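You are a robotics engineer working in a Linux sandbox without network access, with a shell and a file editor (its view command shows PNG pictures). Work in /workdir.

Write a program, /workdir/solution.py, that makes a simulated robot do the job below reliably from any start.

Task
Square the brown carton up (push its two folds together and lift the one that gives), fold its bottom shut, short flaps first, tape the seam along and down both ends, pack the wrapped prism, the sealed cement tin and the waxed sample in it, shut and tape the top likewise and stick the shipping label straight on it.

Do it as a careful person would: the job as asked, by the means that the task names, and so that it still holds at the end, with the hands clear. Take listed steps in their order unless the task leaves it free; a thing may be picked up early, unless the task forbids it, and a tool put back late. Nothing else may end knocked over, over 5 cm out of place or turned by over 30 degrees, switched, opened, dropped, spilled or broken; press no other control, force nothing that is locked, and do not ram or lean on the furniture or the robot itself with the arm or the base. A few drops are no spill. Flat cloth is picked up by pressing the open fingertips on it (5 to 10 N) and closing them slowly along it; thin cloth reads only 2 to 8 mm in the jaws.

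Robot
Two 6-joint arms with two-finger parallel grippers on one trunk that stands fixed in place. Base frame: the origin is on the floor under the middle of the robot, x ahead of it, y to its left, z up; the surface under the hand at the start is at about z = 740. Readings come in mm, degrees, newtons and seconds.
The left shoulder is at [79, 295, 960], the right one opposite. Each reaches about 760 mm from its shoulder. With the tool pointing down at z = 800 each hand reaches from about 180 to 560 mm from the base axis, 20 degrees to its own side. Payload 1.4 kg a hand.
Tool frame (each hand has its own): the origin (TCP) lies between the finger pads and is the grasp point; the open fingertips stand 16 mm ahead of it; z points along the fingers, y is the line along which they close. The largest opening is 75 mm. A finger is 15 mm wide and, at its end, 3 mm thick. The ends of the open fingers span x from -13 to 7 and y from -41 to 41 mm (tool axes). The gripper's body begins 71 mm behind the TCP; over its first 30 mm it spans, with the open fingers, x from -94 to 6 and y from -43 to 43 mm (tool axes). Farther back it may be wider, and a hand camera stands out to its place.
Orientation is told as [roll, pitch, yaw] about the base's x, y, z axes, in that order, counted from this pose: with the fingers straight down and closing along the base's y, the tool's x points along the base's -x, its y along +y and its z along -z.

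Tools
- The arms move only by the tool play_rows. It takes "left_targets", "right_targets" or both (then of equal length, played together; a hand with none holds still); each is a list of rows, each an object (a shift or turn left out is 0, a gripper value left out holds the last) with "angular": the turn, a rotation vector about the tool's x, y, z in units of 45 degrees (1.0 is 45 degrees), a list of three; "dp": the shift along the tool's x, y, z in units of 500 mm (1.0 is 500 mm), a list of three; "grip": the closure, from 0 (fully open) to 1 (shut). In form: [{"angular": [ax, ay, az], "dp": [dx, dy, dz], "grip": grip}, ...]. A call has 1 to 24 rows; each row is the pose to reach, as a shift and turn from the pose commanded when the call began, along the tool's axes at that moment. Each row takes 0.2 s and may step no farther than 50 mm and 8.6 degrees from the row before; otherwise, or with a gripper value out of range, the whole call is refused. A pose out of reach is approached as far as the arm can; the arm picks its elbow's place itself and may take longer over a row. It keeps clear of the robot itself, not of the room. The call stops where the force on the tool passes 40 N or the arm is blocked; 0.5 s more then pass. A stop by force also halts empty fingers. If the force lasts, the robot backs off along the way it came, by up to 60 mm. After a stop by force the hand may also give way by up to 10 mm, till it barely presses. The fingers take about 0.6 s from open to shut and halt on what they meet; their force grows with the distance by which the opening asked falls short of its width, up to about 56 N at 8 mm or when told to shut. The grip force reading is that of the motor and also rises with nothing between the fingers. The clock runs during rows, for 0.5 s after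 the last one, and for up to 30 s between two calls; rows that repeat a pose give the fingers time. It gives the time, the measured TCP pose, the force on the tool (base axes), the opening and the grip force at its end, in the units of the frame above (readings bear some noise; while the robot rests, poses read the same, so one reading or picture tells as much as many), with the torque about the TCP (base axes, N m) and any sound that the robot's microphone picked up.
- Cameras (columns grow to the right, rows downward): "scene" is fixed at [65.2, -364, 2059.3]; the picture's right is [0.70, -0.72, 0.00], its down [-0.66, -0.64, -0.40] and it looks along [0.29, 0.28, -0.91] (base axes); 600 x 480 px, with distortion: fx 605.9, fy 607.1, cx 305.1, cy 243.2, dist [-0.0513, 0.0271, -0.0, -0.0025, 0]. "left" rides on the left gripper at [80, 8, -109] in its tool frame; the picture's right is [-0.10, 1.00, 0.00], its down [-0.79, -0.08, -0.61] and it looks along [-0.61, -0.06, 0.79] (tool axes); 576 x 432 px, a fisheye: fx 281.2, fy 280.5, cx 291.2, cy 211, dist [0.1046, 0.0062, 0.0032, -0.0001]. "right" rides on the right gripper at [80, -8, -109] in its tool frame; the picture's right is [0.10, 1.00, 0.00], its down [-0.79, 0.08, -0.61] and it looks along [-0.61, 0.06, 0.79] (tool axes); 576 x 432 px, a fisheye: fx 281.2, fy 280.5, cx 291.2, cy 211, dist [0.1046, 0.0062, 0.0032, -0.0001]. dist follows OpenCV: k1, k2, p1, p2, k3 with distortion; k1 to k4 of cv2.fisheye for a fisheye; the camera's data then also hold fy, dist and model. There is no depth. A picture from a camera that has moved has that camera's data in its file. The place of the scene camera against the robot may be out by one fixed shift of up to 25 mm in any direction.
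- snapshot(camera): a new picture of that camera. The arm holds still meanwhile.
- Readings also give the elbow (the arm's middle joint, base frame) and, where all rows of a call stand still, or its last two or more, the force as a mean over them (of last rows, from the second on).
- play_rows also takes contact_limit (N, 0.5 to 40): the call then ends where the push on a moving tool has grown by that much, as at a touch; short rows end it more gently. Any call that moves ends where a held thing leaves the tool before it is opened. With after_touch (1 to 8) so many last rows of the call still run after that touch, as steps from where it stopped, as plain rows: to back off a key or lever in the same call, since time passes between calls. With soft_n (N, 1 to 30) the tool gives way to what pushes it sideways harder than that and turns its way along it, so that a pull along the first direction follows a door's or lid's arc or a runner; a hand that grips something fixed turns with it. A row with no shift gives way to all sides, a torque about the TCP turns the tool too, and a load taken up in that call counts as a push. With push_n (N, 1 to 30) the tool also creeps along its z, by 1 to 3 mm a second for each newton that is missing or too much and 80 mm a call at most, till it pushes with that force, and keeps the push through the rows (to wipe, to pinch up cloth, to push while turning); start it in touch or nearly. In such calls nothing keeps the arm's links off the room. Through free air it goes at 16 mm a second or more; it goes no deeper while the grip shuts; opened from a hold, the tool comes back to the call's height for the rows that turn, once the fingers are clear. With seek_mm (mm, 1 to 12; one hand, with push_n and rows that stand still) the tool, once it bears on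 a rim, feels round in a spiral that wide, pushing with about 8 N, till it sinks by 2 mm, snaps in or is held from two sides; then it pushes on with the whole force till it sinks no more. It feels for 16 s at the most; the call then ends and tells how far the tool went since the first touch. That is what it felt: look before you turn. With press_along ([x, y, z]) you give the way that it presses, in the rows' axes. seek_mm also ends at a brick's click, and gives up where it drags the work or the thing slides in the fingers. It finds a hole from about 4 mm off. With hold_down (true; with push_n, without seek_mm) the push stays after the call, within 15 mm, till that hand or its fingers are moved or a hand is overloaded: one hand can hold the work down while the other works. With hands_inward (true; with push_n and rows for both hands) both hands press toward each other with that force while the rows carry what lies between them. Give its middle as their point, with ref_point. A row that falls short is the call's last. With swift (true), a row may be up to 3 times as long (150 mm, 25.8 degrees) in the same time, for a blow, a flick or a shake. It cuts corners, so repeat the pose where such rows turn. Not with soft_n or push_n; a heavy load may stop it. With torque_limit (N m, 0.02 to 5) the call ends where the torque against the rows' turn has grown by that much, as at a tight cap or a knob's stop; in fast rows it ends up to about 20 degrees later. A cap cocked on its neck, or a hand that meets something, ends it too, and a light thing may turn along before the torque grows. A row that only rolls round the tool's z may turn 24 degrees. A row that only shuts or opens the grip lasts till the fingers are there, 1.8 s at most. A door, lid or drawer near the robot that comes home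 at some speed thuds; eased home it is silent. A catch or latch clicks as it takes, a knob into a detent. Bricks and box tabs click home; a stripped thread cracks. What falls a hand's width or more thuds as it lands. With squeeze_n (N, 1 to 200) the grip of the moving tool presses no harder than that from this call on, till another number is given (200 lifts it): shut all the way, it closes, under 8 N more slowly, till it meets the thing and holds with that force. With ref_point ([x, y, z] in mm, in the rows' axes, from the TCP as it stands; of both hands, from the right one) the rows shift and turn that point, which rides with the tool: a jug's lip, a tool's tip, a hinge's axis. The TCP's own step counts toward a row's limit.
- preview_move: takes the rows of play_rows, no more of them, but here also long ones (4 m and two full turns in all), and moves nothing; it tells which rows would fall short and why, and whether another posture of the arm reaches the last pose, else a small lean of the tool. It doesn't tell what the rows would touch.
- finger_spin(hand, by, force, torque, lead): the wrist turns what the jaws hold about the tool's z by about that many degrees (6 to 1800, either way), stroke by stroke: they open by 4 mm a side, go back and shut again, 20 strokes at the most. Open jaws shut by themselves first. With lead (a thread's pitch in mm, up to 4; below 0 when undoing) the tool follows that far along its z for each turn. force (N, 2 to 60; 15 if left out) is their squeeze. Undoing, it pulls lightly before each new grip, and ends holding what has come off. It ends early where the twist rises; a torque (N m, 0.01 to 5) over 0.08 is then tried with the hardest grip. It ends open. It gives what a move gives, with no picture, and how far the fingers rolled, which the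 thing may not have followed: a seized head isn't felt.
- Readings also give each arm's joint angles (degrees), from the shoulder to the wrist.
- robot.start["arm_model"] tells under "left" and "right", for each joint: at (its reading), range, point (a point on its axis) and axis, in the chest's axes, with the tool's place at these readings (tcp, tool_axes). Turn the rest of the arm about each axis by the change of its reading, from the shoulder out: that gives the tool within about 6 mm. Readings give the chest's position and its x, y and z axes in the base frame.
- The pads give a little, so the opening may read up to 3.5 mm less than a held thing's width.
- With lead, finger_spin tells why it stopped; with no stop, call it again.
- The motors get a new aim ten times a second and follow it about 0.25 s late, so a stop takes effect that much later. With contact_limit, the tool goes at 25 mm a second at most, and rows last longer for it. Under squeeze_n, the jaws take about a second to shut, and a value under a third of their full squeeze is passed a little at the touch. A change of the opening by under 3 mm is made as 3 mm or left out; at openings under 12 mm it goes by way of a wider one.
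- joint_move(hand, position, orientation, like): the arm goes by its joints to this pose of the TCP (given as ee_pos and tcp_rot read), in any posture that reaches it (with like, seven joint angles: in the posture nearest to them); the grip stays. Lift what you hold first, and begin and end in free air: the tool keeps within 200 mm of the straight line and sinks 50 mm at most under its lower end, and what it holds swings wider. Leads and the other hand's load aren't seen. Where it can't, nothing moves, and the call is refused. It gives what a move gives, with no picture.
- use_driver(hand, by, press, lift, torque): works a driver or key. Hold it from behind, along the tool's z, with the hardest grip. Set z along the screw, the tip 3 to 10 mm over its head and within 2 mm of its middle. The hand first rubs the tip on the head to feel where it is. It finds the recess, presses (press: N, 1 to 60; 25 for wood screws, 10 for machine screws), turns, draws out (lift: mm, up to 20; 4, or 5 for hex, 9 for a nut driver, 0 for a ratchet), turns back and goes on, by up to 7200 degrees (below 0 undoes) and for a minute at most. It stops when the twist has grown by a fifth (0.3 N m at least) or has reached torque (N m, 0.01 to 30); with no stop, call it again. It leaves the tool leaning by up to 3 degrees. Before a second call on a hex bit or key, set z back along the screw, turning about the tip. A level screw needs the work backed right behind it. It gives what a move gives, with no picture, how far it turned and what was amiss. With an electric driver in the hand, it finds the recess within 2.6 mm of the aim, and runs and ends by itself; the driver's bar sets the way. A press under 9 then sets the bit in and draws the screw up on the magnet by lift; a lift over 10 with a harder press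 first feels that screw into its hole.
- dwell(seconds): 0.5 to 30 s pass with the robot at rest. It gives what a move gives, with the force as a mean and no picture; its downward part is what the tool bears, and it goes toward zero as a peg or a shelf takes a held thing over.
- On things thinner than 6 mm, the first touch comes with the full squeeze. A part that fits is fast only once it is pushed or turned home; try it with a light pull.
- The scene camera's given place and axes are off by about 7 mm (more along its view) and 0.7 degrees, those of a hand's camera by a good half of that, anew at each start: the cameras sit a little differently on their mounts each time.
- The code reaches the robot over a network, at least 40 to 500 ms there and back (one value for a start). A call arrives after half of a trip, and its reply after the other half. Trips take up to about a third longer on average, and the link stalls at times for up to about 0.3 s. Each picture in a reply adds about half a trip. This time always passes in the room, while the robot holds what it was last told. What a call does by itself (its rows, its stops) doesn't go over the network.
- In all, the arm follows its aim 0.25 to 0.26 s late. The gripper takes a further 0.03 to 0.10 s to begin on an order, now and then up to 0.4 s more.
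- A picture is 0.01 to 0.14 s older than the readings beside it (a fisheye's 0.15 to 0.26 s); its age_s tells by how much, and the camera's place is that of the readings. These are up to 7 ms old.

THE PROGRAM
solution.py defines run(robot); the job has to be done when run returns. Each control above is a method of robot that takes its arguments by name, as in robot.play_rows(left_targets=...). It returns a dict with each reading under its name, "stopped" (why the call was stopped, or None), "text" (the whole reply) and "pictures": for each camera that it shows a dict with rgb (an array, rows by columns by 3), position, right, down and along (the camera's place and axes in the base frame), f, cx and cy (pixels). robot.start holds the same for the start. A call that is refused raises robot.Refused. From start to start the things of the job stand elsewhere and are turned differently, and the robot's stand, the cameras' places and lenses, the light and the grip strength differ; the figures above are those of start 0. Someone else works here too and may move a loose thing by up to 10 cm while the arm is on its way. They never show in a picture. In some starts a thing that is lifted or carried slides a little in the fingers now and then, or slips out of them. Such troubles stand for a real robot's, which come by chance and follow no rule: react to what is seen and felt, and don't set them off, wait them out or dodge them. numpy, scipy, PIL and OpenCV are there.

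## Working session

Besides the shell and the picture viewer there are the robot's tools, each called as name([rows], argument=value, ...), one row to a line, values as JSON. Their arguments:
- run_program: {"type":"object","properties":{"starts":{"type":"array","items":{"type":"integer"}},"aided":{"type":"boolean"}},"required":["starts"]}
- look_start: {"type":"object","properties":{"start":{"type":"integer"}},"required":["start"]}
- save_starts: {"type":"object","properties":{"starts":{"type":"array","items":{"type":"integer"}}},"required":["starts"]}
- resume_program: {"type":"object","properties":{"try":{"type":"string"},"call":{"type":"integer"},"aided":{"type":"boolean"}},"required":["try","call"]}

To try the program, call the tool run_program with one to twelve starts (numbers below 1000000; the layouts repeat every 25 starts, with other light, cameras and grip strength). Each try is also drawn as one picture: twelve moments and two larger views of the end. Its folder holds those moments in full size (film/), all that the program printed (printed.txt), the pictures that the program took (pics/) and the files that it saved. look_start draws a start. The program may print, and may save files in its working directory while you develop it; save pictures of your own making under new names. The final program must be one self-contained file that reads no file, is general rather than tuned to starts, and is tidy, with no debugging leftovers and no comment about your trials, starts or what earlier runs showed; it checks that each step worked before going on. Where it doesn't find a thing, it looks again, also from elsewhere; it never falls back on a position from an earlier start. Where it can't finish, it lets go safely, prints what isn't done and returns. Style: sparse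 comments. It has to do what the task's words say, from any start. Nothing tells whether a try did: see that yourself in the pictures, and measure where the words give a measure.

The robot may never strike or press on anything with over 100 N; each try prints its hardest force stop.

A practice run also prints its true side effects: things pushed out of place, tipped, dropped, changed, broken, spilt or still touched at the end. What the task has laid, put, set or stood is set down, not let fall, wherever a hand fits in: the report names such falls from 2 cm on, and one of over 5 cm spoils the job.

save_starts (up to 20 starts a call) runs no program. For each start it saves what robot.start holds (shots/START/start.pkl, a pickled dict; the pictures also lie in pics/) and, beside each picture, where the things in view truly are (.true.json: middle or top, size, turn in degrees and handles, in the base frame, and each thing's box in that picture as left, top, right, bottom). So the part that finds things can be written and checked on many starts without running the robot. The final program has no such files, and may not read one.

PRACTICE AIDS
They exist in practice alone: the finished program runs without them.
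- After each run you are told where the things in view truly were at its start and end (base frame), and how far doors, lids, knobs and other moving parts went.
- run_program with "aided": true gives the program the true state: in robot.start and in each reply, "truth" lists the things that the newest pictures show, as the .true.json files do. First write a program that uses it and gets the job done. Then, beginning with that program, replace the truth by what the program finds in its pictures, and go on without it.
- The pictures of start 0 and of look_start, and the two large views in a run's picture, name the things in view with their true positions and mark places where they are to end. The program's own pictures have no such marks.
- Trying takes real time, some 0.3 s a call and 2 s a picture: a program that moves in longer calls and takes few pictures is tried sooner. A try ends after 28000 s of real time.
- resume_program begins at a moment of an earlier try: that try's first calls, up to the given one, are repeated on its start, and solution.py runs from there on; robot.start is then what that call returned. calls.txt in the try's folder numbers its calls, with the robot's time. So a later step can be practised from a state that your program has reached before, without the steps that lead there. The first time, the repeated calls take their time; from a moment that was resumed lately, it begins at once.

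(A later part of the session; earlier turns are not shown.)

```bash
cd /workdir && cat src/57_move.py src/72_pack.py
```

```text
def footing(rig, thing, T, spare=()):
    """The cost of a place for a thing: near the table's edge or near other things. Those to spare can be moved off."""
    lowest = moved(T, wire(thing.boxes))
    overhang = -min(rig.inland(p) for p in lowest[lowest[:, 2] < TABLE + 5][::2])
    if rig.inland(apply(T, thing.middle)) < (58 if thing is rig.carton else 38):
        return math.inf
    cost = max(0, overhang) / 6 * (thing is not rig.gun)
    for other in rig.loose(thing):
        wanted = 40 if other in rig.items else 30
        least = min(thing.distance(thing.T, other) - 3, 14)
        way = [blend(thing.T, T, t) for t in (0.25, 0.5, 0.75) if thing not in rig.items]
        apart = thing.distance(T, other)
        if other in spare:
            cost += 5 * (apart < wanted or any(thing.distance(P, other) < least for P in way))
        elif apart < least or any(thing.distance(P, other) < least for P in way):
            return math.inf
        else:
            cost += max(0, wanted - apart) / 3
    return cost


def find_place(rig, thing, usual, spread, ground, cost, tries=14):
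    """The best place near the usual one (x, y, heading), and its cost. `ground` is quick to reckon, `cost` is slow."""
    def place_for(steps):
        return thing.at(*(usual + steps * np.array(spread)))

    def total(steps):
        T = place_for(steps)
        fee = steps @ steps / 2 + ground(T)
        return (fee + cost(T), T) if fee < best[0] else NO_PLAN

    grid = itertools.product(*[range(-7, 8) if step else [0] for step in spread])
    heap, best, failed = sorted((np.dot(steps, steps) / 2, False, steps) for steps in grid), NO_PLAN, [(99, 99, 99)]
    while heap and len(failed) < 90:
        fee, grounded_yet, steps = heapq.heappop(heap)
        if fee == math.inf:
            break
        if np.abs(np.subtract(failed, steps)).sum(1).min() < 2:
            continue
        if not grounded_yet:
            heapq.heappush(heap, (fee + ground(place_for(vec(*steps))), True, steps))
            continue
        found = total(vec(*steps))
        failed.append(steps)
        if found[0] < best[0]:
            best, start = found, vec(*steps)
        tries -= best is not NO_PLAN
        if tries == 0 or fee > best[0]:
            break
    for step in np.vstack([np.eye(3), -np.eye(3)]) * 0.7 if best is not NO_PLAN else []:
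        found = total(start + step)
        if found[0] < best[0]:
            best, start = found, start + step
    return best


def position(rig, cost, usual, mover, enough):
    """Brings the carton to where the next step costs little. mover(rig, goal, things) gives a cost and the move."""
    carton, fixed = rig.carton, rig.things(rig.carton, *rig.items)

    def ground(T):
        return footing(rig, carton, T, rig.items)

    for patience in (6, 20, 60, 999):
        standing = carton.T[2, 2] > 0.9
        here = ground(carton.T) + cost(rig, carton.T, fixed) if standing else math.inf
        log("position", cost.__name__, where(carton.T), "here", round(min(here, 999)))  # dev
        if here < enough + patience:
            return
        there, goal = find_place(rig, carton, usual, (18, 28, 8), ground, lambda T: total_of(
            lambda: cost(rig, T, fixed), lambda: mover(rig, T, fixed)[0] / 2))
        log("   goal", goal is not None and where(goal), round(min(there, 999)))  # dev
        if goal is None or here < ground(goal) + cost(rig, goal, fixed) + patience:
            break
        make_room(rig, [blend(carton.T, goal, t) for t in np.linspace(0, 1, 6)])
        move = mover(rig, goal, rig.things(carton))[1]
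        require(move, "the carton cannot be moved")
        rig.guesses = [goal]
        move()
        carton.T, rig.guesses = goal, [carton.T]
        rig.review()
        enough = ground(goal) + cost(rig, goal, fixed)
    require(here < math.inf, "no place for the carton is in reach")


def total_of(*costs):
    """The sum of costs that are reckoned only while it is finite."""
    total = 0.0
    for cost in costs:
        total += cost() if total < math.inf else 0
    return total


def from_above(T):
    return [shifted(T, UP * 65), T]


def hold_for(rig, hand, thing, grasps, *places):
    """The best of the grasps for taking or setting the thing at each of the places."""
    options = [(cost + abs(rig.arm[hand].solve(places[0] @ grasp)[0][5]) / 60, sum((from_above(T @ grasp) for T in places), []), grasp)
               for cost, grasp in grasps]
    return choose(rig, hand, options, rig.things(thing), min(75, thing.width + 22), least=4)


def take(rig, hand, thing, grasp):
    arm, opening = rig.arm[hand], min(75, thing.width + 26)
    rig.park(rig.other(hand).hand)
    rig.travel(hand, from_above(thing.T @ grasp)[0], rig.things(), opening=opening, rest=2)
    P = rig.sight(hand, thing) @ grasp
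    rig.go(hand, shifted(P, UP * 45), mm=12)
    rig.trim(hand)
    rig.go(hand, P, mm=10)
    rig.grip(hand, 0)
    log("   took", thing.name, arm.opening)  # dev
    require(abs(arm.opening - thing.width + 1) < 5, f"the {thing.name} is not in the jaws")
    arm.hold(thing, grasp)
    thing.loose = False


def set_down(rig, hand, T):
    """Lowers the held thing from just above its place and lets go."""
    arm = rig.arm[hand]
    thing, P = arm.held, T @ arm.grasp
    rig.go(hand, P, mm=9, deg=4, rest=2)
    arm.hold(None)
    thing.T, thing.loose = T, True
    rig.grip(hand, min(75, thing.width + 26))
    rig.go(hand, from_above(P)[0], mm=15)


def bring_over(rig, hand, T):
    arm = rig.arm[hand]
    rig.travel(hand, from_above(T @ arm.grasp)[0], rig.things(), speed=0.7)
    rig.trim(hand)


def shift_item(rig, item, usual, cost):
    """Sets an item down elsewhere on the table."""
    def mover(T):
        return min((hold_for(rig, h, item, item.grasps(), item.T, T) + (h,) for h in HANDS), key=lambda plan: plan[0])

    goal = find_place(rig, item, (*usual, heading(item.T)), (30, 40, 14), lambda T: footing(rig, item, T),
                      lambda T: total_of(lambda: cost(T), lambda: mover(T)[0]), 25)[1]
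    require(goal is not None, f"no room for the {item.name}")
    _, grasp, hand = mover(goal)
    log("shift", item.name, hand, where(item.T), "to", where(goal), round(_))  # dev
    take(rig, hand, item, grasp)
    rig.go(hand, from_above(rig.arm[hand].goal)[0], mm=12)
    bring_over(rig, hand, goal)
    set_down(rig, hand, goal)
    rig.find(item, rig.overview())


def picking(rig, hand, item, T):
    """The cost of taking an item from a place in a way that suits the packing."""
    return hold_for(rig, hand, item, item.grasps(item.tilts), T)[0]


def make_room(rig, track, *zones):
    """Moves the items out of the carton's track and out of the zones."""
    bodies = [body for T in track for body in rig.carton.body(T)]
    for item in rig.loose(rig.carton, rig.leaflet, rig.gun, rig.feeder):
        def cost(T):
            apart = room(moved(T, item.balls), bodies + list(zones))
            return max(0, 130 - apart) / 8 + min(40, *(picking(rig, h, item, T) for h in HANDS)) / 2 if apart > 45 else math.inf

        apart = [room(moved(item.T, item.balls), [body]) for body in bodies]
        if apart[-1] < min(25, apart[0] - 3) or min(apart) < min(14, apart[0] - 3) or room(moved(item.T, item.balls), zones) < 0:
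            shift_item(rig, item, (430, 280), cost)


def dragging(rig, goal, things):
    """Slides the carton, flat or shut, with a fingertip of each hand pressed on it."""
    carton, start, dice = rig.carton, rig.carton.T, rig.dice()
    flat = isinstance(carton, Blank)
    press, spin = 5.0 if flat else 9.0, wrap(heading(goal) - heading(start))
    patches = ({"left": ((-75, 0, 9), (0, -45, 11)), "right": ((200, 0, 13), (120, -45, 13))} if flat
               else {h: ((SIDE[h] * 92, 0, LID), (SIDE[h] * 75, -60, LID)) for h in HANDS})

    def hold(spot, R, t, z=0.0):
        return tip_on(apply(blend(start, goal, t), spot) + UP * z, rz(spin * t) @ R, -UP)

    def options(h):
        best, worst = np.array(patches[h])
        for _ in range(200):
            spot, R = best + (worst - best) * dice.random(3), leaning(dice, -UP, 42)
            way = functools.partial(hold, spot, R)
            yield norm(spot - best) / 15 + 8 * (1 + R[2, 2]), itertools.starmap(way, ((0, 30), (0, 0), (0.5, 0), (1, 0), (1, 30))), way

    def move():
        for h in HANDS:
            rig.travel(h, ways[h](0, 30), rig.things(), opening=0)
        rig.watch(*HANDS)
        n = 1 + int(max(gap(ways[h](0), ways[h](1))[0] for h in HANDS) / 10)
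        steps = ([(0, z, 0, 0) for z in (20, 12, 6, 2, 0)] + [(0, 0, 0.5, 0), (0, 0, 1, 0), (0, 0, 1, 0.5)]
                 + [(k / n, 0, 1, 1) for k in range(n + 1)]
                 + [(1, 0, 1, 1), (1, 0, 1, 0.5), (1, 0, 1, 0), (1, 0, 0.5, 0), (1, 0, 0, 0), (1, 12, 0, 0), (1, 30, 0, 0)])
        rig.run({h: [ways[h](t, z) for t, z, _, _ in steps] for h in HANDS},
                push={h: [unit((ways[h](t + 0.01) - ways[h](t))[:3, 3]) * 0.45 * (press + carton.weight / 2) * ahead - UP * press * down
                          for t, _, down, ahead in steps] for h in HANDS})

    cost, ways = choose_pair(rig, options, things)
    return cost, ways and move


def pinch(B, side, along, slant, flip, angle=0.0, back=0.0):
    """Pose of a hand that pinches an upper flap so far along its edge; at a slant of 90 it comes from that end."""
    F, edge = flap_frame(B, 1, SIDES[side], min(angle, 77)), flap_frame(B, 1, SIDES[side], angle)
    R = edge[:3, :3] @ axes((0, -sind(slant), -cosd(slant)), y=(flip, 0, 0))
    return place(apply(F, (0, along, 63)), R, (-3, 0, back))


def take_flap(rig, hand, *poses):
    """Brings the open jaws round a flap at the first pose and shuts them at the last."""
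    arm = rig.arm[hand]
    rig.travel(hand, poses[0] @ pose((0, 0, -45)), rig.things(), opening=38 if len(poses) == 1 else 50)
    rig.watch(hand)
    rig.trim(hand, within=5)
    rig.go(hand, *poses, mm=10)
    if len(poses) > 1: trace(rig, "raised"); rig.look(hand)  # dev
    rig.grip(hand, 0)
    require(1.2 < arm.opening < 6, "the flap is not in the jaws")
    arm.hold(rig.carton)


def leave_flap(rig, hand):
    arm = rig.arm[hand]
    arm.hold(None)
    rig.run({hand: [arm.goal @ pose((0, 0, -back)) for back in (0, 0, 0, 10, 25, 45)]}, {hand: 32})


def sliding(B, goal, at, weight):
    """The wrench, about the point `at`, that makes a carton of this weight slide from B to the goal."""
    feet = apply(B, [(x, y, 0) for x in (-70, 70) for y in (-45, 45)])
    ways = apply(goal @ inv(B), feet) - feet
    forces = ways / (np.linalg.norm(ways, axis=1)[:, None] + 1e-6) * 0.45 * weight / 4
    return np.r_[forces.sum(0), 0, 0, np.cross(feet - at, forces)[:, 2].sum() / 1000]


def pinches(carton, side, track):
    """Options for holding a flap along the carton's track."""
    rest = [[carton_body(T, carton.bottom, HEIGHT / 2)] + [p for k, p in enumerate(flap_plates(T, 1, carton.upper, 30)) if k != side] for T in track]
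    for along, slant, flip in itertools.product((-50, 0, 50) if side > 1 else (0,), range(-60, 61, 15), (1, -1)):
        grasp = pinch(pose(), side, along, slant, flip, carton.upper[side])
        poses = [(T @ grasp, near) for T, near in zip(track, rest)]
        yield abs(slant) / 15 + abs(along) / 30 + 6 * (side < 2), poses + [(poses[-1][0] @ pose((0, 0, -45)), rest[-1])], grasp


def carrying(rig, goal, things):
    """Slides the standing carton by an upper flap."""
    carton, start = rig.carton, rig.carton.T
    if start[2, 2] < 0.9:
        return standing_up(rig, goal, things)

    def move():
        take_flap(rig, hand, start @ grasp)
        way = [start] + between(start, goal, 8, 3)
        forces = [sliding(a, b, (a @ grasp)[:3, 3], carton.weight) for a, b in zip(way, way[1:])]
        rig.run({hand: [T @ grasp for T in way + [goal] * 2]}, push={hand: [forces[0] / 2, *forces, forces[-1], np.zeros(6)]}, rest=2)
        leave_flap(rig, hand)

    options = [(cost, [poses[0][0] @ pose((0, 0, -45))] + poses, grasp) for side in range(2 * (carton.upper != OPEN), 4)
               for cost, poses, grasp in pinches(carton, side, [blend(start, goal, t) for t in (0, 0.33, 0.67, 1)])]
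    cost, grasp, hand = min((choose(rig, h, options, things, 36) + (h,) for h in HANDS), key=lambda plan: plan[0])
    return cost, None if grasp is None else move


def standing_up(rig, goal, things):
    """Stands the lying carton up by a flap. Where the wrist cannot lie level, the open jaws first raise the flap."""
    carton, start = rig.carton, rig.carton.T
    highest = max(range(4), key=lambda side: start[2, :3] @ SIDES[side])
    heel, axis = apply(start, -SIDES[highest] * HALF - UP * carton.bottom), np.cross(start[:3, 2], UP)

    def raised(angle):
        return turned(start, rotvec(axis * angle), heel)

    def track(rise, t, up):
        return shifted(grounded(blend(raised(rise), goal, t), carton.bottom), UP * up * (25 + 10 * sind(180 * t)))

    def raising(rise, grasp, count):
        return [pose((raised(a) @ grasp)[:3, 3], (raised(rise) @ grasp)[:3, :3]) for a in np.linspace(0, rise, count if rise else 1)]

    def options():
        for rise, side in [(0, side) for side in range(4)] + [(20, highest), (35, highest)]:
            way = [track(rise, t, 0 < t < 1) for t in (0, 0.25, 0.5, 0.75, 1)]
            if min(room(moved(T, wire(carton.boxes)), things) for T in way) > 8:
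                for cost, poses, grasp in pinches(carton, side, way):
                    first = raising(rise, grasp, 1)[0]
                    yield cost + rise / 8, [first @ pose((0, 0, -45)), first] + poses, (rise, grasp)

    def move():
        rise, grasp = way
        log("   stand", hand, rise, ints(grasp[:3, 3]), grasp[:3, 2], round(cost))  # dev
        take_flap(rig, hand, *raising(rise, grasp, 8))
        steps = ([(0, k / 4) for k in range(1, 5)] + [(t, 1) for t in np.linspace(0, 1, len(between(raised(rise), goal, 12, 4)))]
                 + [(1, k / 6) for k in range(6, -1, -1)])
        poses = [track(rise, *step) for step in steps]
        loads = [min(1, 2 * up) * carton.weight * np.r_[UP, np.cross(UP, T[:3, :3] @ grasp[:3, 3]) / 1000] for T, (_, up) in zip(poses, steps)]
        rig.run({hand: [T @ grasp for T in poses]}, push={hand: loads}, rest=2)
        trace(rig, "stood")  # dev
        leave_flap(rig, hand)

    ways = list(options())
    cost, way, hand = min((choose(rig, h, ways, things, 40) + (h,) for h in HANDS), key=lambda plan: plan[0])
    return cost, way and move


FLOOR = -LID + 2 * CARD + 0.5


@functools.lru_cache(maxsize=None)
def stowages(hand, item, packed):
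    """Ways to set an item by a long wall, in the carton's frame: cost, tilt, the hand's pose and the item's resting pose."""
    tool, dice, found = hand_balls(hand, item.width + 5), np.random.default_rng(0), []
    near = wall_plates(pose()) + flap_plates(pose(), 1) + [body for other in packed for body in other.body(other.packed)]
    sides = [-np.sign(packed[0].packed[1, 3])] if packed else (1, -1)
    for tilt, side, end in itertools.product(item.tilts, sides, (1, -1)):
        def cost(v):
            x, y, lean, yaw = v
            T = pose((end * x, side * y, FLOOR + item.width / 2 * abs(sind(lean)) + 20 * cosd(lean)), rz(yaw) @ rx(side * lean) @ rz(90 - 90 * end))
            P, rest = T @ item.grasp(tilt), pose((end * x, side * (y + lean / 3), FLOOR + 20), rz(yaw))
            tight = min(room(moved(P, tool), near), room(moved(T, item.balls), near) - 3)
            return max(0, 12 - tight) ** 2 / 4 + (lean / 8) ** 2 + max(0, 55 - abs(x)) / 3 * (len(packed) == 1), tilt, P, rest

        x = np.interp(tilt, (-35, -20, 0, 15, 25), (-60, -38, -6, 18, 45))
        found.append(search(dice, cost, (x, 41, 20, 0), (6, 0, 0, 2), 20) if item.period else search(dice, cost, (x, 18, 8, 0), (8, 4, 4, 6), 120))
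    return found


def way_in(B, P):
    """The hand's poses from above the carton down to P."""
    entry = shifted(P, vec(0, -0.8 * apply(P, (0, 0, -45))[1], 0))
    return [B @ T for T in (shifted(entry, UP * 195), shifted(entry, UP * 75), shifted(P, UP * 50), P)]


def stow_for(rig, hand, item, B, things, picks):
    """The best way into the carton; picks gives the cost of taking the item at each tilt."""
    arm, near, options = rig.arm[hand], flap_plates(B, 1), []
    for cost, tilt, P, rest in stowages(hand, item, tuple(other for other in rig.items if other.packed is not None)):
        tight = room(arm_balls(hand, ik(hand, B @ P)[0]), near)
        options.append((cost + picks.get(tilt, 0) + max(0, 12 - tight) ** 2 / 4, way_in(B, P), (tilt, P, rest)))
    return choose(rig, hand, [option for option in options if option[0] < 200], things, item.width)


def packing_cost(rig, B, things):
    def cost(hand, item):
        return (stow_for(rig, hand, item, B, things, {})[0] + min(25, item.picking[hand])) / len(waiting)

    waiting = [item for item in rig.items if item.packed is None]
    return 2 * min(total_of(*(functools.partial(cost, h, item) for item in waiting)) for h in HANDS)


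def pack(rig, item):
    carton = rig.carton

    def plan(hand):
        picks = {tilt: hold_for(rig, hand, item, item.grasps([tilt]), item.T) for tilt in item.tilts}
        cost, way = stow_for(rig, hand, item, carton.T, rig.things(carton, item), {tilt: pick[0] for tilt, pick in picks.items()})
        return cost, way and (hand, picks[way[0]][1], *way[1:])

    for other in rig.items:
        other.picking = {h: picking(rig, h, other, other.T) for h in HANDS}
    position(rig, packing_cost, (430, 0, -112), carrying, 70)
    best, hand = min((stow_for(rig, h, item, carton.T, rig.things(carton, item), {})[0], h) for h in HANDS)
    if cheapest(map(plan, HANDS))[0] > best + 30:
        shift_item(rig, item, item.T[:2, 3], lambda T: 2 * picking(rig, hand, item, T))
    cost, way = cheapest(map(plan, HANDS))
    require(way, f"no way to pack the {item.name}")
    hand, grasp, P, rest = way
    log("pack", item.name, hand, round(cost), ints(rest[:2, 3]))  # dev
    arm, way = rig.arm[hand], way_in(carton.T, P)
    take(rig, hand, item, grasp)
    rig.go(hand, from_above(arm.goal)[0], mm=12)
    rig.travel(hand, way[0], rig.things(), speed=0.7)
    rig.watch()
    rig.trim(hand)
    rig.go(hand, way[1], way[2], mm=15)
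    rig.go(hand, way[3], mm=7, rest=2)
    trace(rig, f"down {ints((arm.now - arm.goal)[:3, 3])}")  # dev
    require((arm.now - arm.goal)[2, 3] < 16, f"the {item.name} does not go down into the carton")
    arm.hold(None)
    item.packed, carton.weight = rest, carton.weight + item.weight
    rig.grip(hand, item.width + 9)
    rig.go(hand, way[3] @ pose((0, 0, -25)), shifted(way[3] @ pose((0, 0, -25)), UP * 175), mm=12)
    rig.look(hand); dev_found(rig, item, 1, carton.T @ rest, "in")  # dev
    rig.review()
```

```bash
cd /workdir && cat src/74_label.py src/80_job.py dry.py exp/lib.py
```

```text
LAYING = ((-36, 110), (-32, 78), (-34, 66), (-40, 54), (-47, 42))


def label_grasp(yaw, flip):
    return place((0, 0, 0), rz(yaw) @ axes((0, 1, 0), y=(0, 0, flip)), (-3, 0, 0))


def peeling(feeder, grasp):
    """The hand's poses as it comes to the label's free end, takes it, and pulls it off."""
    P = feeder @ pose((0, -56, 0)) @ grasp
    return [P @ pose((0, 0, -45)), P, shifted(P, feeder[:3, :3] @ (0, -25, 20)), shifted(P, feeder[:3, :3] @ (0, -70, 70))]


def laying(S, grasp, x, z):
    return S @ pose((x, 0, z), rz(-90) @ rx(-20)) @ grasp


def label_places(B):
    """Poses for the label: lengthwise on a long flap, x toward the end that is laid first."""
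    return [B @ pose((0, y, LID), rz(turn)) for y, turn in itertools.product((-24, 24), (0, 180))]


def lay_for(rig, hand, grasps, B, things):
    """The best place for the label, grasp on it, and axes of the other hand, which presses it on."""
    body, dice, plans = [carton_body(B, LID, LID)], rig.dice(), []
    for S in label_places(B):
        def options(h):
            if h == hand:
                return [(cost, [laying(S, grasp, *at) for at in (LAYING[0], LAYING[-1], (-150, 100))], grasp) for cost, grasp in grasps]
            return [(25 * (1 + R[2, 2]), [(tip_on(apply(S, at), R, -UP), body) for at in ((85, 0, 50), (42, 0, 0), (0, 0, 0))], R)
                    for R in (leaning(dice, -UP, 38) for _ in range(60))]

        cost, ways = choose_pair(rig, options, things)
        plans.append((cost, ways and (S, ways[hand], ways[rig.other(hand).hand])))
    return cheapest(plans)


def label_for(rig, B, things):
    plans = []
    for hand in HANDS:
        options = [(abs(yaw) / 10, peeling(rig.feeder.T, label_grasp(yaw, flip)), label_grasp(yaw, flip)) for yaw in range(-50, 51, 10) for flip in (1, -1)]
        around = rig.things(rig.feeder, rig.carton) + [carton_body(B, LID, LID)]
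        grasps = [(cost, grasp) for cost, grasp, _ in rank(rig, hand, options, around, 24, 22)]
        cost, way = lay_for(rig, hand, grasps, B, things) if grasps else NO_PLAN
        plans.append((cost, way and (hand, way[1])))
    return cheapest(plans)


def label_cost(rig, B, things):
    return label_for(rig, B, things)[0]


def take_label(rig):
    position(rig, label_cost, (480, -90, -60), dragging, 30)
    way = label_for(rig, rig.carton.T, rig.things(rig.carton))[1]
    require(way, "the label is out of reach")
    hand, grasp = way
    rig.travel(hand, peeling(rig.feeder.T, grasp)[0], rig.things(), opening=24)
    rig.watch()
    rig.trim(hand)
    rig.look(hand); log("label", hand, grasp[:3, 2], grasp[2, 1])  # dev
    poses = peeling(rig.feeder.T, grasp)
    rig.go(hand, poses[1], mm=8)
    rig.grip(hand, 0)
    log("   opening", rig.arm[hand].opening)  # dev
    require(0.15 < rig.arm[hand].opening < 3, "the label is not in the jaws")
    rig.arm[hand].hold(rig.label, grasp)
    rig.feeder.empty()
    rig.go(hand, *poses[2:], mm=5)


def stick_label(rig):
    """One hand lays the label's far end on the lid, the other presses it on and wipes it down."""
    if not any(arm.held for arm in rig.arm.values()):
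        take_label(rig)
    arm = next(arm for arm in rig.arm.values() if arm.held)
    hand, other = arm.hand, rig.other(arm.hand).hand
    way = lay_for(rig, hand, [(0, arm.grasp)], rig.carton.T, rig.things(rig.carton))[1]
    require(way, "the lid is out of reach")
    S, grasp, R = way

    def tip(x, z=0.0):
        return tip_on(apply(S, (x, 0, z)), R, -UP)

    rig.travel(hand, laying(S, grasp, *LAYING[0]), rig.things(), speed=0.6)
    rig.watch(other)
    arm.hold(rig.label)
    rig.travel(other, tip(85, 50), rig.things(), opening=0)
    rig.trim(hand)
    rig.look(hand)  # dev
    rig.go(hand, *[laying(S, grasp, *at) for at in LAYING[1:]], mm=4)
    trace(rig, "laid"); rig.look(other)  # dev
    rig.go(other, tip(42, 20))
    rig.go(other, tip(42), mm=5)
    rig.run({other: [tip(42)] * 2}, push={other: [-UP * 4, -UP * 7]})
    arm.hold(None)
    rig.grip(hand, 10)
    rig.go(hand, laying(S, grasp, -80, 42), mm=5)
    rig.go(hand, laying(S, grasp, -150, 100))
    rig.park(hand)
    rig.go(other, tip(-50), mm=8, push=-UP * 4 - S[:3, 0] * 2)
    rig.go(other, tip(-50), tip(-50, 50))
    rig.review()


def pack_next(rig):
    pack(rig, next(item for item in rig.items if item.packed is None))


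STEPS = [("measuring the arms", Cell.calibrate), ("finding the things", Cell.survey), ("squaring the carton", square),
         ("folding the short bottom flaps", fold_short), ("folding the long bottom flaps", fold_long), ("taping the bottom", tape),
         ("turning the carton over", tip_over), ("packing the prism", pack_next), ("packing the tin", pack_next),
         ("packing the sample", pack_next), ("folding the short top flaps", fold_short), ("folding the long top flaps", fold_long),
         ("taping the top", tape), ("putting the tape gun back", return_gun), ("sticking the label on", stick_label)]


def withdraw(rig, hand):
    """Takes a hand out of the work; what it carries goes back on the table."""
    arm = rig.arm[hand]
    thing = arm.held
    if thing and (arm.grasp is None or abs(arm.opening - thing.width) > 0.7 * thing.width):
        thing.loose = True
        arm.hold(None)
    if not arm.held:
        rig.grip(hand, min(75, arm.opening + 14))
    way = [arm.goal @ pose((0, 0, 0 if arm.held else -35))]
    while len(way) < 12 and room(arm.balls(arm.solve(way[-1])[0]), rig.things()) < 15 and arm.solve(shifted(way[-1], UP * 20))[1] > 0:
        way.append(shifted(way[-1], UP * 20))
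    if room(arm.balls(), rig.things()) < 15:
        rig.go(hand, *way, mm=12)
    rig.resync(hand)
    if arm.held and thing is not rig.label:
        bring_over(rig, hand, thing.T)
        set_down(rig, hand, thing.T)


def let_go(rig):
    for h in HANDS:
        rig.resync(h)
    held = {h: (arm.held, arm.grasp) for h, arm in rig.arm.items()}
    rig.play([{h: (*rig.commands(arm, [arm.q], [np.zeros(3)], arm.lean * 0)[0], None) for h, arm in rig.arm.items()}])
    for h in HANDS:
        withdraw(rig, h)
    rig.park()


def attempt(rig, step):
    """Does a step, and after a setback looks at everything anew and tries again."""
    for again in range(4):
        try:
            if again:
                let_go(rig)
                if rig.gun.home is not None:
                    rig.survey()
            step(rig)
            return True
        except (Trouble, rig.robot.Refused) as trouble:
            print("setback:", trouble)
            dev_trouble(rig, trouble)  # dev
            rig.setbacks += 1
    return False


def run(robot):
    rig = Cell(robot)
    for k, (_, step) in enumerate(STEPS):
        if not attempt(rig, step):
            attempt(rig, let_go)
            print("not done:", ", ".join(name for name, _ in STEPS[k:]))
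            return
    print("done")
"""dry.py [-v] layout|mark.pkl ... : the whole job on ideal kinematics, no physics"""
import sys; exec(open('/workdir/dev.py').read())
V='-v' in sys.argv; OUT=[]
def log(*a):
    if V and not str(a[0]).startswith(('   gun','   took','   open')): print(*a)
    if a[0]=='position': DEV['pos']=f'{a[2]}{a[4]}'
    if a[0] in('shift','gun'): OUT.append(a[0][0].upper())
noise=np.random.default_rng(1)
def play(self,steps):
    for h in steps[0]:
        a=self.arm[h]; a.command,a.aim,a.lean=steps[-1][h][:3]; a.q=a.aim.copy()
        if steps[-1][h][3] is not None: a.opening=steps[-1][h][3]
        if a.held and a.grasp is not None: a.opening=a.held.width
    DEV['rows']=DEV.get('rows',0)+len(steps)+3
    return None,len(steps)
def dev_reach(arm,path):
    sp=min([arm.solve(p)[1] for p in path if np.ndim(p)==2]+[0])
    if sp<-1: OUT.append(f'!{sys._getframe(2).f_code.co_name}/{sys._getframe(3).f_code.co_name}{sp:.0f}')
def review(s):
    s.park(); s.carton.T=nudged(s.carton.T,noise.normal(0,(3,3,1))); s.guesses=[]
    if s.carton.T[2,2]>.9 and abs(wrap(heading(s.carton.T)+80))>90: s.carton.T=s.carton.T@pose(R=rz(180))
Rig.play=play; Rig.look=Cell.watch=Cell.find=Rig.call=Rig.resync=lambda *a,**k:None; Cell.review=review; Cell.sight=lambda s,h,t:t.T
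upstanding=lambda *a:[]; taped=lambda *a:True
exec(open('/workdir/exp/drypatch.py').read())
_req=require
def require(c,m): _req(c or 'in the jaws' in m or 'not taken' in m,m)
for name in [a for a in sys.argv[1:] if a!='-v']:
    rig=Cell(FakeRobot(20)); k0=thaw(rig,open(name if '.pkl' in name else f'lay/{name}.pkl','rb').read())['k']; OUT.clear(); t0=time.time(); DEV['rows']=0
    for h,a in rig.arm.items(): a.q=a.aim=a.command=a.solve(PARK[h])[0]
    for k,(n,step) in list(enumerate(STEPS))[k0:]:
        t=time.time(); DEV['pos']=''
        try: step(rig)
        except Trouble as e: OUT.append(f'FAIL {k} {e} {[f.name for f in traceback.extract_tb(e.__traceback__)][1:-2]}'); break
        if k in(2,3,4,7,10,11,14): OUT.append(DEV['pos'])
        if V: print('==',k,n,f'{time.time()-t:.0f}s')
    print(name[-20:],*OUT,f'{time.time()-t0:.0f}s',f"{DEV['rows']/5:.0f}s"*V,flush=True)
LOG=open('log.txt','w')
DEV={'n':0,'truth':{},'now':{},'clock':0,'views':[]}
def log(*a):
    print(*a,file=LOG); LOG.flush()
def dev_reply(rig,name,reply):
    DEV['n']+=1; DEV['clock']=reply.get('clock',DEV['clock']); DEV['last']=reply
    if name=='snapshot': DEV['now']={t['name']:t for t in reply.get('truth',[]) or []}; DEV['truth'].update(DEV['now'])
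    else: DEV['truth']={}
def dev_view(rig,view):
    view.n=DEV['n']; view.truth=DEV['now']; view.step=DEV['step']; view.state=freeze(rig); DEV['views'].append(view)
def dev_reach(arm,path):
    sp=[(arm.solve(p)[1],k) for k,p in enumerate(path) if np.ndim(p)==2]
    if sp and min(sp)[0]<-1: log('!! spare',arm.hand,round(min(sp)[0],1),ints(arm.solve(path[min(sp)[1]])[0]))
def dev_moved(rig,hands,r):
    extra=[l for l in r['text'].split('\n') if l and not l.startswith(('stops so','hardest press','left_','right_','clock','chest','left joints','right joints'))]
    if all(l.startswith('heard') for l in extra): print(*[l[7:] for l in extra],end=' '*len(extra),file=LOG)
    else: log('!!',DEV['n'],[l[:130] for l in extra])
def dev_found(rig,thing,score,T,note=''):
    P=true_pose(thing,DEV['truth']); o=off(thing,T,P)
    if note or score<.55 or (o!='?' and max(abs(int(x)) for x in o.split())>5): log('   ',note or 'saw',DEV['n'],thing.name,f'{score:.2f}',T is not None and where(T),'err',o)
def trace(rig,name=''):
    if DEV['aided']: rig.look('scene')
    B,th=truth_box(DEV['now']); P=true_pose(rig.carton,DEV['now'])
    log('  ',name,f"#{DEV['n']}",*([] if P is None else[f'th {th:.0f} off',ints((inv(rig.carton.T)@P)[:3,3]),'rot',ints(rotlog((inv(rig.carton.T)@P)[:3,:3])),flaps(DEV['now'])]))
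def dev_trouble(rig,t):
    if isinstance(t,rig.robot.Refused): DEV['n']+=1
    log('TROUBLE',DEV['n'],t,[f.name for f in traceback.extract_tb(t.__traceback__)][1:-1])
def run(robot):
    rig=Cell(robot); first=0; DEV['aided']='truth' in robot.start; DEV['step']=0
    if 'SAVED' in globals():
        x=thaw(rig,zlib.decompress(base64.b64decode(SAVED))); first,DEV['n']=x['k'],x['n']
        if 'left_ee_pos' in robot.start:
            for a in rig.arm.values(): a.read(robot.start)
    try:
        if 'main' in globals(): main(rig)
        else:
          for k,(name,step) in list(enumerate(STEPS))[first:]:
            open(f'mark{k}.pkl','wb').write(freeze(rig,k=k,n=DEV['n'])); DEV['step']=k
            log(f"== {k} {name} #{DEV['n']} t{DEV['clock']:.0f} cpu{time.process_time():.0f}",*([f"th {truth_box(DEV['truth'])[1]:.0f}",flaps(DEV['truth'])] if k>2 and DEV['aided'] else []))
            if k>LAST: break
            if not attempt(rig,step): log('FAILED',name); attempt(rig,let_go); break
          else: log('DONE',f"#{DEV['n']} t{DEV['clock']:.0f}")
    except Exception: log(traceback.format_exc()[-900:])
    for v in DEV['views']: v.shares={}; v.clear=(v.clear*255).astype(np.uint8)
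    open('views.z','wb').write(zlib.compress(pickle.dumps([{k:x for k,x in vars(v).items() if k!='rgb'} for v in DEV['views']]),1))
```

```bash
cd /workdir && cat src/60_square.py src/65_fold.py
```

```text
def prod(C, hand, s, z, tilt):
    """Pose whose inner fingertip corner lies at (s, z) across the lying carton. The right jaws are 10 mm open."""
    R = C[:3, :3] @ ry(SIDE[hand] * tilt) @ axes(-UP, x=(0, -1, 0))
    return place(apply(C, (s, 0, z)), R, (-3, -SIDE[hand] * np.sign(R[:, 1] @ C[:3, 0]) * (8 if hand == "right" else 3), 16))


def stop_at(C, s=-118, z=3.4):
    return prod(C, "left", s, z, 35)


def rising(C, corner):
    """Pose of the right hand at the fold that gives: one fingertip on the upper wall, the other against the fold."""
    return prod(C, "right", 99 + WIDTH * cosd(corner), CARD + WIDTH * sind(corner), 30 - corner / 10)


def squaring_cost(rig, C, things):
    poses = {"left": [stop_at(C, -120, 28), stop_at(C), stop_at(C, -150, 60)], "right": [rising(C, a) for a in (3, 30, 60, 90, 120, 147)]}
    corners = np.vstack(Blank.solids(135)["card"])
    swept = wire(((tuple(corners.min(0) + (10, 0, 60)), tuple(corners.max(0) + (0, 0, 45))),))
    tight = room(moved(C, swept), things)
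    return sum(choose(rig, h, [(0, poses[h], h)], things, 5, clear=20)[0] for h in HANDS) + max(0, 20 - tight) if tight > 5 else math.inf


def square(rig):
    """Pushes the two folds together, lifts the one that gives, and folds the carton over so that it rests square."""
    blank = rig.carton
    if blank.corner < 6:
        position(rig, squaring_cost, (440, -70, -90), dragging, 4)
    if blank.corner < 78:
        make_room(rig, [blank.T], Box(blank.T, (-178, -45, 0), (-110, 95, 40)), Box(blank.T, (-160, -RIM - 5, 0), (-110, RIM + 5, 40)))
        push_folds(rig, blank.T, blank.corner)
        rig.review()
    require(blank.corner > 78, "the carton has not come square")
    middle = blank.T @ pose((WIDTH / 2 * cosd(blank.corner), 0, HALF[1]), rx(90))
    rig.carton = Carton(middle, OPEN)


def push_folds(rig, C, corner):
    right, across = rig.arm["right"], C[:3, 0]

    def push(corner, force):
        return -unit(across * (LENGTH + WIDTH * cosd(corner)) + UP * WIDTH * sind(corner)) * force

    def swing(corners, forces, rest=0):
        rig.run({"right": [rising(C, a) for a in corners]}, push={"right": forces}, rest=rest)
        trace(rig, f"swing {corners[-1]:.0f} {ints((right.now - right.goal)[:3, 3] @ C[:3, :3])}")  # dev

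    flat = corner < 6
    rig.travel("left", stop_at(C, z=28), rig.things(), opening=0)
    rig.travel("right", prod(C, "right", 269, 30, 30) if flat else shifted(rising(C, corner), -push(corner, 35)), rig.things(), opening=10)
    rig.watch(*HANDS)
    rig.trim(*HANDS)
    rig.go_both(stop_at(C, z=0), prod(C, "right", 269, 5, 30) if flat else right.goal, mm=5)
    rig.run({"left": [stop_at(C)]}, push={"left": across * 5 - UP * 20}, rest=2)
    if flat:
        z = 7 + (right.now - right.goal)[2, 3]
        rig.go("right", prod(C, "right", 267, z, 30), prod(C, "right", 248, z, 30), mm=4)
        steps = [(0, 0), (0, 3), (0, 6), (4, 6), (8, 6), (12, 6)] + [(15, force) for force in (6, 9, 12, 14, 16, 18, 20, 22, 24, 24)]
        rig.run({"right": [prod(C, "right", 250, z + lift, 30) for lift, _ in steps], "left": [stop_at(C)]}, rest=0,
                push={"right": [-across * force for _, force in steps], "left": [across * (5 + 0.6 * force) - UP * 20 for _, force in steps]})
        trace(rig, "pushed")  # dev
    else:
        rig.go("right", rising(C, corner), mm=6)
    corners = np.arange(max(12, corner), 90, 3)
    swing(corners, [push(a, np.interp(a, (12, 18, 30, 60, 90), (18, 13, 11, 8, 6))) for a in corners])
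    require(right.miss < 35, "the fold has got away from the right hand")
    swing((91, 93, 95), [push(90, 5) - UP * force for force in (3, 7, 10)], 1)
    rig.carton.open_to(90)
    rig.run({"left": [stop_at(C)] * 2}, push={"left": [across * 2 - UP * 10, UP * 0]})
    rig.go("left", stop_at(C, -150, 60), mm=25)
    rig.park("left")
    corners = np.arange(99, 148, 3)
    swing(corners, [-across * np.interp(a, (100, 140), (3, 0)) - UP * np.interp(a, (100, 120, 140), (11, 7, 5)) for a in corners])
    rig.call("dwell", seconds=8)
    corners = np.arange(144, 87, -4)
    swing(corners, [-UP * np.interp(a, (100, 140), (0, 4)) for a in corners], 2)
    rig.go("right", shifted(rising(C, 85), across * 40 + UP * 40))


def tipping(rig, B, things):
    """Holds the carton, shut side up, between two fingertips and lays it on its far end."""
    goal, dice = grounded(B @ pose((15, 0, 0), ry(90)), top=LID), rig.dice()

    @functools.lru_cache(maxsize=None)
    def track(t):
        return shifted(grounded(blend(B, goal, t), top=LID), UP * 10 * sind(180 * t))

    def hold(h, leans, roll, t):
        inward = SIDE[h] * B[:3, 1]
        lean = (leans[0] + t * (leans[1] - leans[0])) @ (np.cross(UP, inward), UP)
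        R = rotvec(lean) @ rotvec(B[:3, 1] * (roll + 95 * t)) @ axes(inward, x=UP)
        return tip_on(apply(track(t), (-25, -SIDE[h] * HALF[1], 15)), R, inward)

    def options(h):
        bodies = {t: [carton_body(track(t), top=LID)] for t in np.linspace(0, 1, 5)}
        for _ in range(400):
            ahead = np.clip(dice.uniform(-10, 33) + dice.normal(0, 5, 2), -10, 33)
            way = functools.partial(hold, h, [vec(dice.uniform(4, 13), -SIDE[h] * a) for a in ahead], dice.uniform(0, 360))
            yield np.abs(ahead).max() / 6, zip(map(way, bodies), bodies.values()), way

    def at(h, t, lift, off):
        return shifted(ways[h](t), UP * lift - SIDE[h] * B[:3, 1] * off)

    def play(steps, rest=1):
        """Steps are (time along the track, lift, distance from the wall, share of the squeeze)."""
        rig.run({h: [at(h, *step[:3]) for step in steps] for h in HANDS}, rest=rest,
                push={h: [SIDE[h] * B[:3, 1] * 7 * step[3] for step in steps] for h in HANDS})
        trace(rig, "tip")  # dev

    def move():
        for h in HANDS:
            rig.travel(h, at(h, 0, 0, 20), rig.things(), opening=0)
        rig.watch()
        rig.trim(*HANDS)
        rig.guesses = [goal]
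        play([(0, 0, off, 0) for off in (15, 10, 6, 3, 0, -2)] + [(0, 0, -2, k / 4) for k in range(1, 5)])
        play([(0, lift, -2, 1) for lift in (5, 12, 20, 25)] + [(t, 25, -2, 1) for t in np.linspace(0, 1, 22)], rest=2)
        play([(1, lift, -2, 1) for lift in (20, 14, 9, 5, 2, 0, -3)] + [(1, -3, -2, k / 4) for k in (3, 2, 1, 0)]
             + [(1, 0, off, 0) for off in (3, 8, 15, 25)])
        rig.carton.T, rig.guesses = goal, [B]

    cost, ways = choose_pair(rig, options, things)
    return cost, ways and move


def tipping_cost(rig, B, things):
    return tipping(rig, B, things)[0]


def tip_over(rig):
    if rig.carton.T[2, 2] > 0.9:
        position(rig, tipping_cost, (460, -80, -25), dragging, 60)
        make_room(rig, [rig.carton.T], carton_body(rig.carton.T @ pose((15, 0, -15), ry(90)), RIM + 15, LID + 15))
        move = tipping(rig, rig.carton.T, rig.things(rig.carton))[1]
        require(move, "no hold for turning the carton over")
        move()
        rig.review()
    require(rig.carton.T[2, 2] < 0.1, "the carton has not turned over")
    rig.carton = Carton(rig.carton.T @ pose(R=ry(180)), SHUT)


def astride(B, hand, along, across):
    """Axes of a hand that closes across the seam, leaning inward along it and away from the robot."""
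    return B[:3, :3] @ rx(across) @ ry(SIDE[hand] * along) @ axes(-UP, x=(SIDE[hand], 0, 0))


def against(F, R, radius):
    """Pose of a shut hand that touches the outside of a flap at its middle, with its tip or with its side."""
    T = place(apply(F, (0, 0, radius)), R, TIP)
    p = apply(inv(F) @ T, SHUT_FINGERS)
    height = p[:, 0] + 2 * np.maximum(0, p[:, 2] - FLAP)
    weight = np.exp((height.min() - height) / 2)
    return shifted(T, F[:3, :3] @ (CARD / 2 - height.min(), -weight @ p[:, 1] / weight.sum(), 0))


def overfold(carton):
    """How far the short flaps can be pushed in."""
    return 140 if carton.lower == OPEN else 128


def short_for(rig, B, things):
    last, dice, near = overfold(rig.carton), rig.dice(), wall_plates(B) + flap_plates(B, 1)[2:]

    def touch(h, R, angle, off=0.0):
        F = flap_frame(B, 1, SIDES[0] * SIDE[h], angle)
        return shifted(against(F, R, np.interp(angle, (90, 120), (58, 52))), F[:3, 0] * off)

    def options(h):
        for _ in range(70):
            along, across, spin = dice.uniform((20, -20, -25), (172 - last, 20, 25))
            way = functools.partial(touch, h, astride(B, h, along, across) @ rz(spin))
            yield abs(across) / 5 + abs(spin) / 10, ((way(*at), near) for at in ((0, 15), (50,), (90,), (last,))), way

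    return choose_pair(rig, options, things)


def short_cost(rig, B, things):
    return short_for(rig, B, things)[0]


def fold_short(rig):
    """Pushes both short flaps in at once, well past shut, and holds them there till their creases have set."""
    position(rig, short_cost, (440, -30, -90), carrying, 20)
    carton, B, last = rig.carton, rig.carton.T, overfold(rig.carton)
    ways = short_for(rig, B, rig.things(carton))[1]
    require(ways, "the short flaps are out of reach")

    def force(h, angle):
        return -flap_frame(B, 1, SIDES[0] * SIDE[h], angle)[:3, 0] * np.interp(angle, (0, 30), (0, 4))

    for h in HANDS:
        rig.travel(h, ways[h](0, 15), rig.things(), opening=0)
    rig.watch()
    rig.trim(*HANDS)
    rig.go_both(*[ways[h](0) for h in HANDS], mm=5)
    angles = np.linspace(0, last, 29)[1:]
    rig.follow({h: [ways[h](a) for a in angles] for h in HANDS}, {h: [force(h, a) for a in angles] for h in HANDS}, 2, 4)
    carton.fold((80, 80, 0, 0))
    rig.call("dwell", seconds=12)
    trace(rig, f"in {[round(rig.arm[h].miss) for h in HANDS]}")  # dev
    rig.run({h: [ways[h](a, (last - a) / 4) for a in np.linspace(last, 65, 8)] for h in HANDS})
    rig.go_both(*[shifted(rig.arm[h].goal, UP * 65) for h in HANDS])
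    require(not upstanding(carton, rig.review()), "a short flap has not stayed down")


def upstanding(carton, views):
    """The flaps that should lie folded in but are seen standing."""
    found = []
    for side, angle in enumerate(carton.upper):
        points = apply(flap_frame(carton.T, 1, SIDES[side], 5), [(0, y, z) for y in range(-60, 61, 10) for z in (45, 55, 65)])
        seen = np.hstack([v.sample(v.project(points), share(v, "card"))[v.sample(v.project(points), clear_of(v, [carton], 4)) > 0.9] for v in views])
        log("   flap", side, angle, len(seen), seen.sum().round()) if angle else 0  # dev
        if angle > 30 and len(seen) > 5 and seen.mean() > 0.6:
            found.append(side)
    return found


def spanning(B, tilt, twist, depth):
    """Pose of an open hand with a fingertip on each short flap, leaning away from the far long flap."""
    out = SIDES[2]
    R = B[:3, :3] @ rz(twist) @ axes(out * sind(tilt) - UP * cosd(tilt), x=-out)
    return place(apply(B, out * (108 * sind(tilt) / cosd(tilt) - 66) + UP * (HEIGHT / 2 - depth)), R, TIP)


def span_for(rig, B, things):
    walls = wall_plates(B)
    ways = [(abs(tilt - 23) / 2 + abs(twist) / 2, functools.partial(spanning, B, tilt, twist)) for tilt in (15, 20, 25, 30) for twist in (0, -8, 8)]
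    return choose(rig, "right", [(cost, [way(-95), (way(30), walls)], way) for cost, way in ways], things, 75)


def crease_for(rig, B, side, things):
    body, end = [carton_body(B, top=HEIGHT / 2 - 12)], SIDES[side][1]
    ways = [(abs(slant - 75) / 10, functools.partial(pinch, B, side, end * 98, end * slant, flip)) for slant in range(45, 106, 5) for flip in (1, -1)]
    stations = ((0, 45), (0,), (22,), (45, 45), (45,), (65,), (80,))
    options = ((cost, ((way(*at), body) for at in stations), way) for cost, way in ways)
    return choose(rig, "left", options, things + [flap_plates(B, 1, (0, 0, 45, 0))[5 - side]], 4)


def crease(rig, side):
    """The left hand pinches a long flap by its end and turns it in, so that it comes to rest half shut."""
    carton, B, left = rig.carton, rig.carton.T, rig.arm["left"]
    way = crease_for(rig, B, side, rig.things(carton))[1]
    require(way, "a long flap is out of reach")

    def turn(start, end):
        angles = np.linspace(start, end, 2 + int(abs(end - start) / 4))[1:]
        shares = np.minimum(1, (angles - rest) / 14) if end > start else (angles - end) / 50
        wrenches = [np.r_[-UP * 4, B[:3, 0] * SIDES[side][1] * (0.41 - 0.25 * sind(a))] * k for a, k in zip(angles, shares)]
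        rig.run({"left": [way(a) for a in angles]}, push={"left": wrenches})
        trace(rig, f"turn {end} {ints(gap(left.now, left.goal))}")  # dev

    rest = carton.upper[side]
    take_flap(rig, "left", way(rest))
    turn(rest, 30)
    require(left.miss < 20, "a long flap is caught on the short ones")
    turn(30, 80)
    carton.fold(carton.upper[:side] + (45,) + carton.upper[side + 1:])
    rig.call("dwell", seconds=4)
    turn(80, 45)
    leave_flap(rig, "left")


def fold_long(rig):
    """Folds the long flaps half in; meanwhile the right hand keeps the short ones out of their way."""
    carton = rig.carton
    position(rig, closing_cost, taping_place(carton), carrying, 30)
    if carton.upper[2] < 30:
        span = span_for(rig, carton.T, rig.things(carton))[1]
        require(span, "the short flaps cannot be held down")
        rig.travel("right", span(-95), rig.things(), opening=75)
        rig.watch("right")
        rig.go("right", span(-25), mm=15)
        rig.trim("right")
        rig.go("right", span(30), mm=6)
        crease(rig, 2)
        rig.go("right", span(-95), mm=15)
        rig.review()
    if carton.upper[3] < 30:
        crease(rig, 3)
    standing = upstanding(carton, rig.review())
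    carton.fold(tuple(angle * (side not in standing) for side, angle in enumerate(carton.upper)))
    require(not standing, "a long flap has not stayed in")


def closing_cost(rig, B, things):
    return total_of(lambda: span_for(rig, B, things)[0], lambda: crease_for(rig, B, 2, things)[0],
                    lambda: crease_for(rig, B, 3, things)[0], lambda: taping_cost(rig, B, things))


def pin_reach(angle):
    return float(np.interp(angle, (45, 85), (37.5, 24)))


def pinning(B, R, angle, lift=0.0):
    height = HEIGHT / 2 - 0.5 + ((HALF[1] - CARD / 2 - pin_reach(angle)) * cosd(angle) + CARD / 2) / sind(angle)
    return tip_on(apply(B, (-25, 0, height + lift)), R, -UP)


def pin_for(rig, B, things):
    ways = [(abs(lean - 25) / 3, functools.partial(pinning, B, astride(B, "left", lean, 0))) for lean in range(10, 55, 5)]
    return choose(rig, "left", [(cost, [way(40, 25), (way(90), [carton_body(B, top=LID)])], way) for cost, way in ways], things, 75)


def pin_flaps(rig, pin):
    """The left hand presses both long flaps shut, a finger on each."""
    def force(angle):
        return -UP * 840 * np.clip((angle - 40) / 32, 0, 1) * sind(angle) ** 2 / (HALF[1] - CARD / 2 - pin_reach(angle))

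    rig.go("left", pin(40), mm=8)
    angles = [*np.arange(40, 91, 4.0), 90, 90]
    rig.run({"left": [pin(a) for a in angles]}, {"left": [2 * pin_reach(a) for a in angles]},
            {"left": [force(a) for a in angles[:-1]] + [force(90) - UP * 4]}, rest=2)
```

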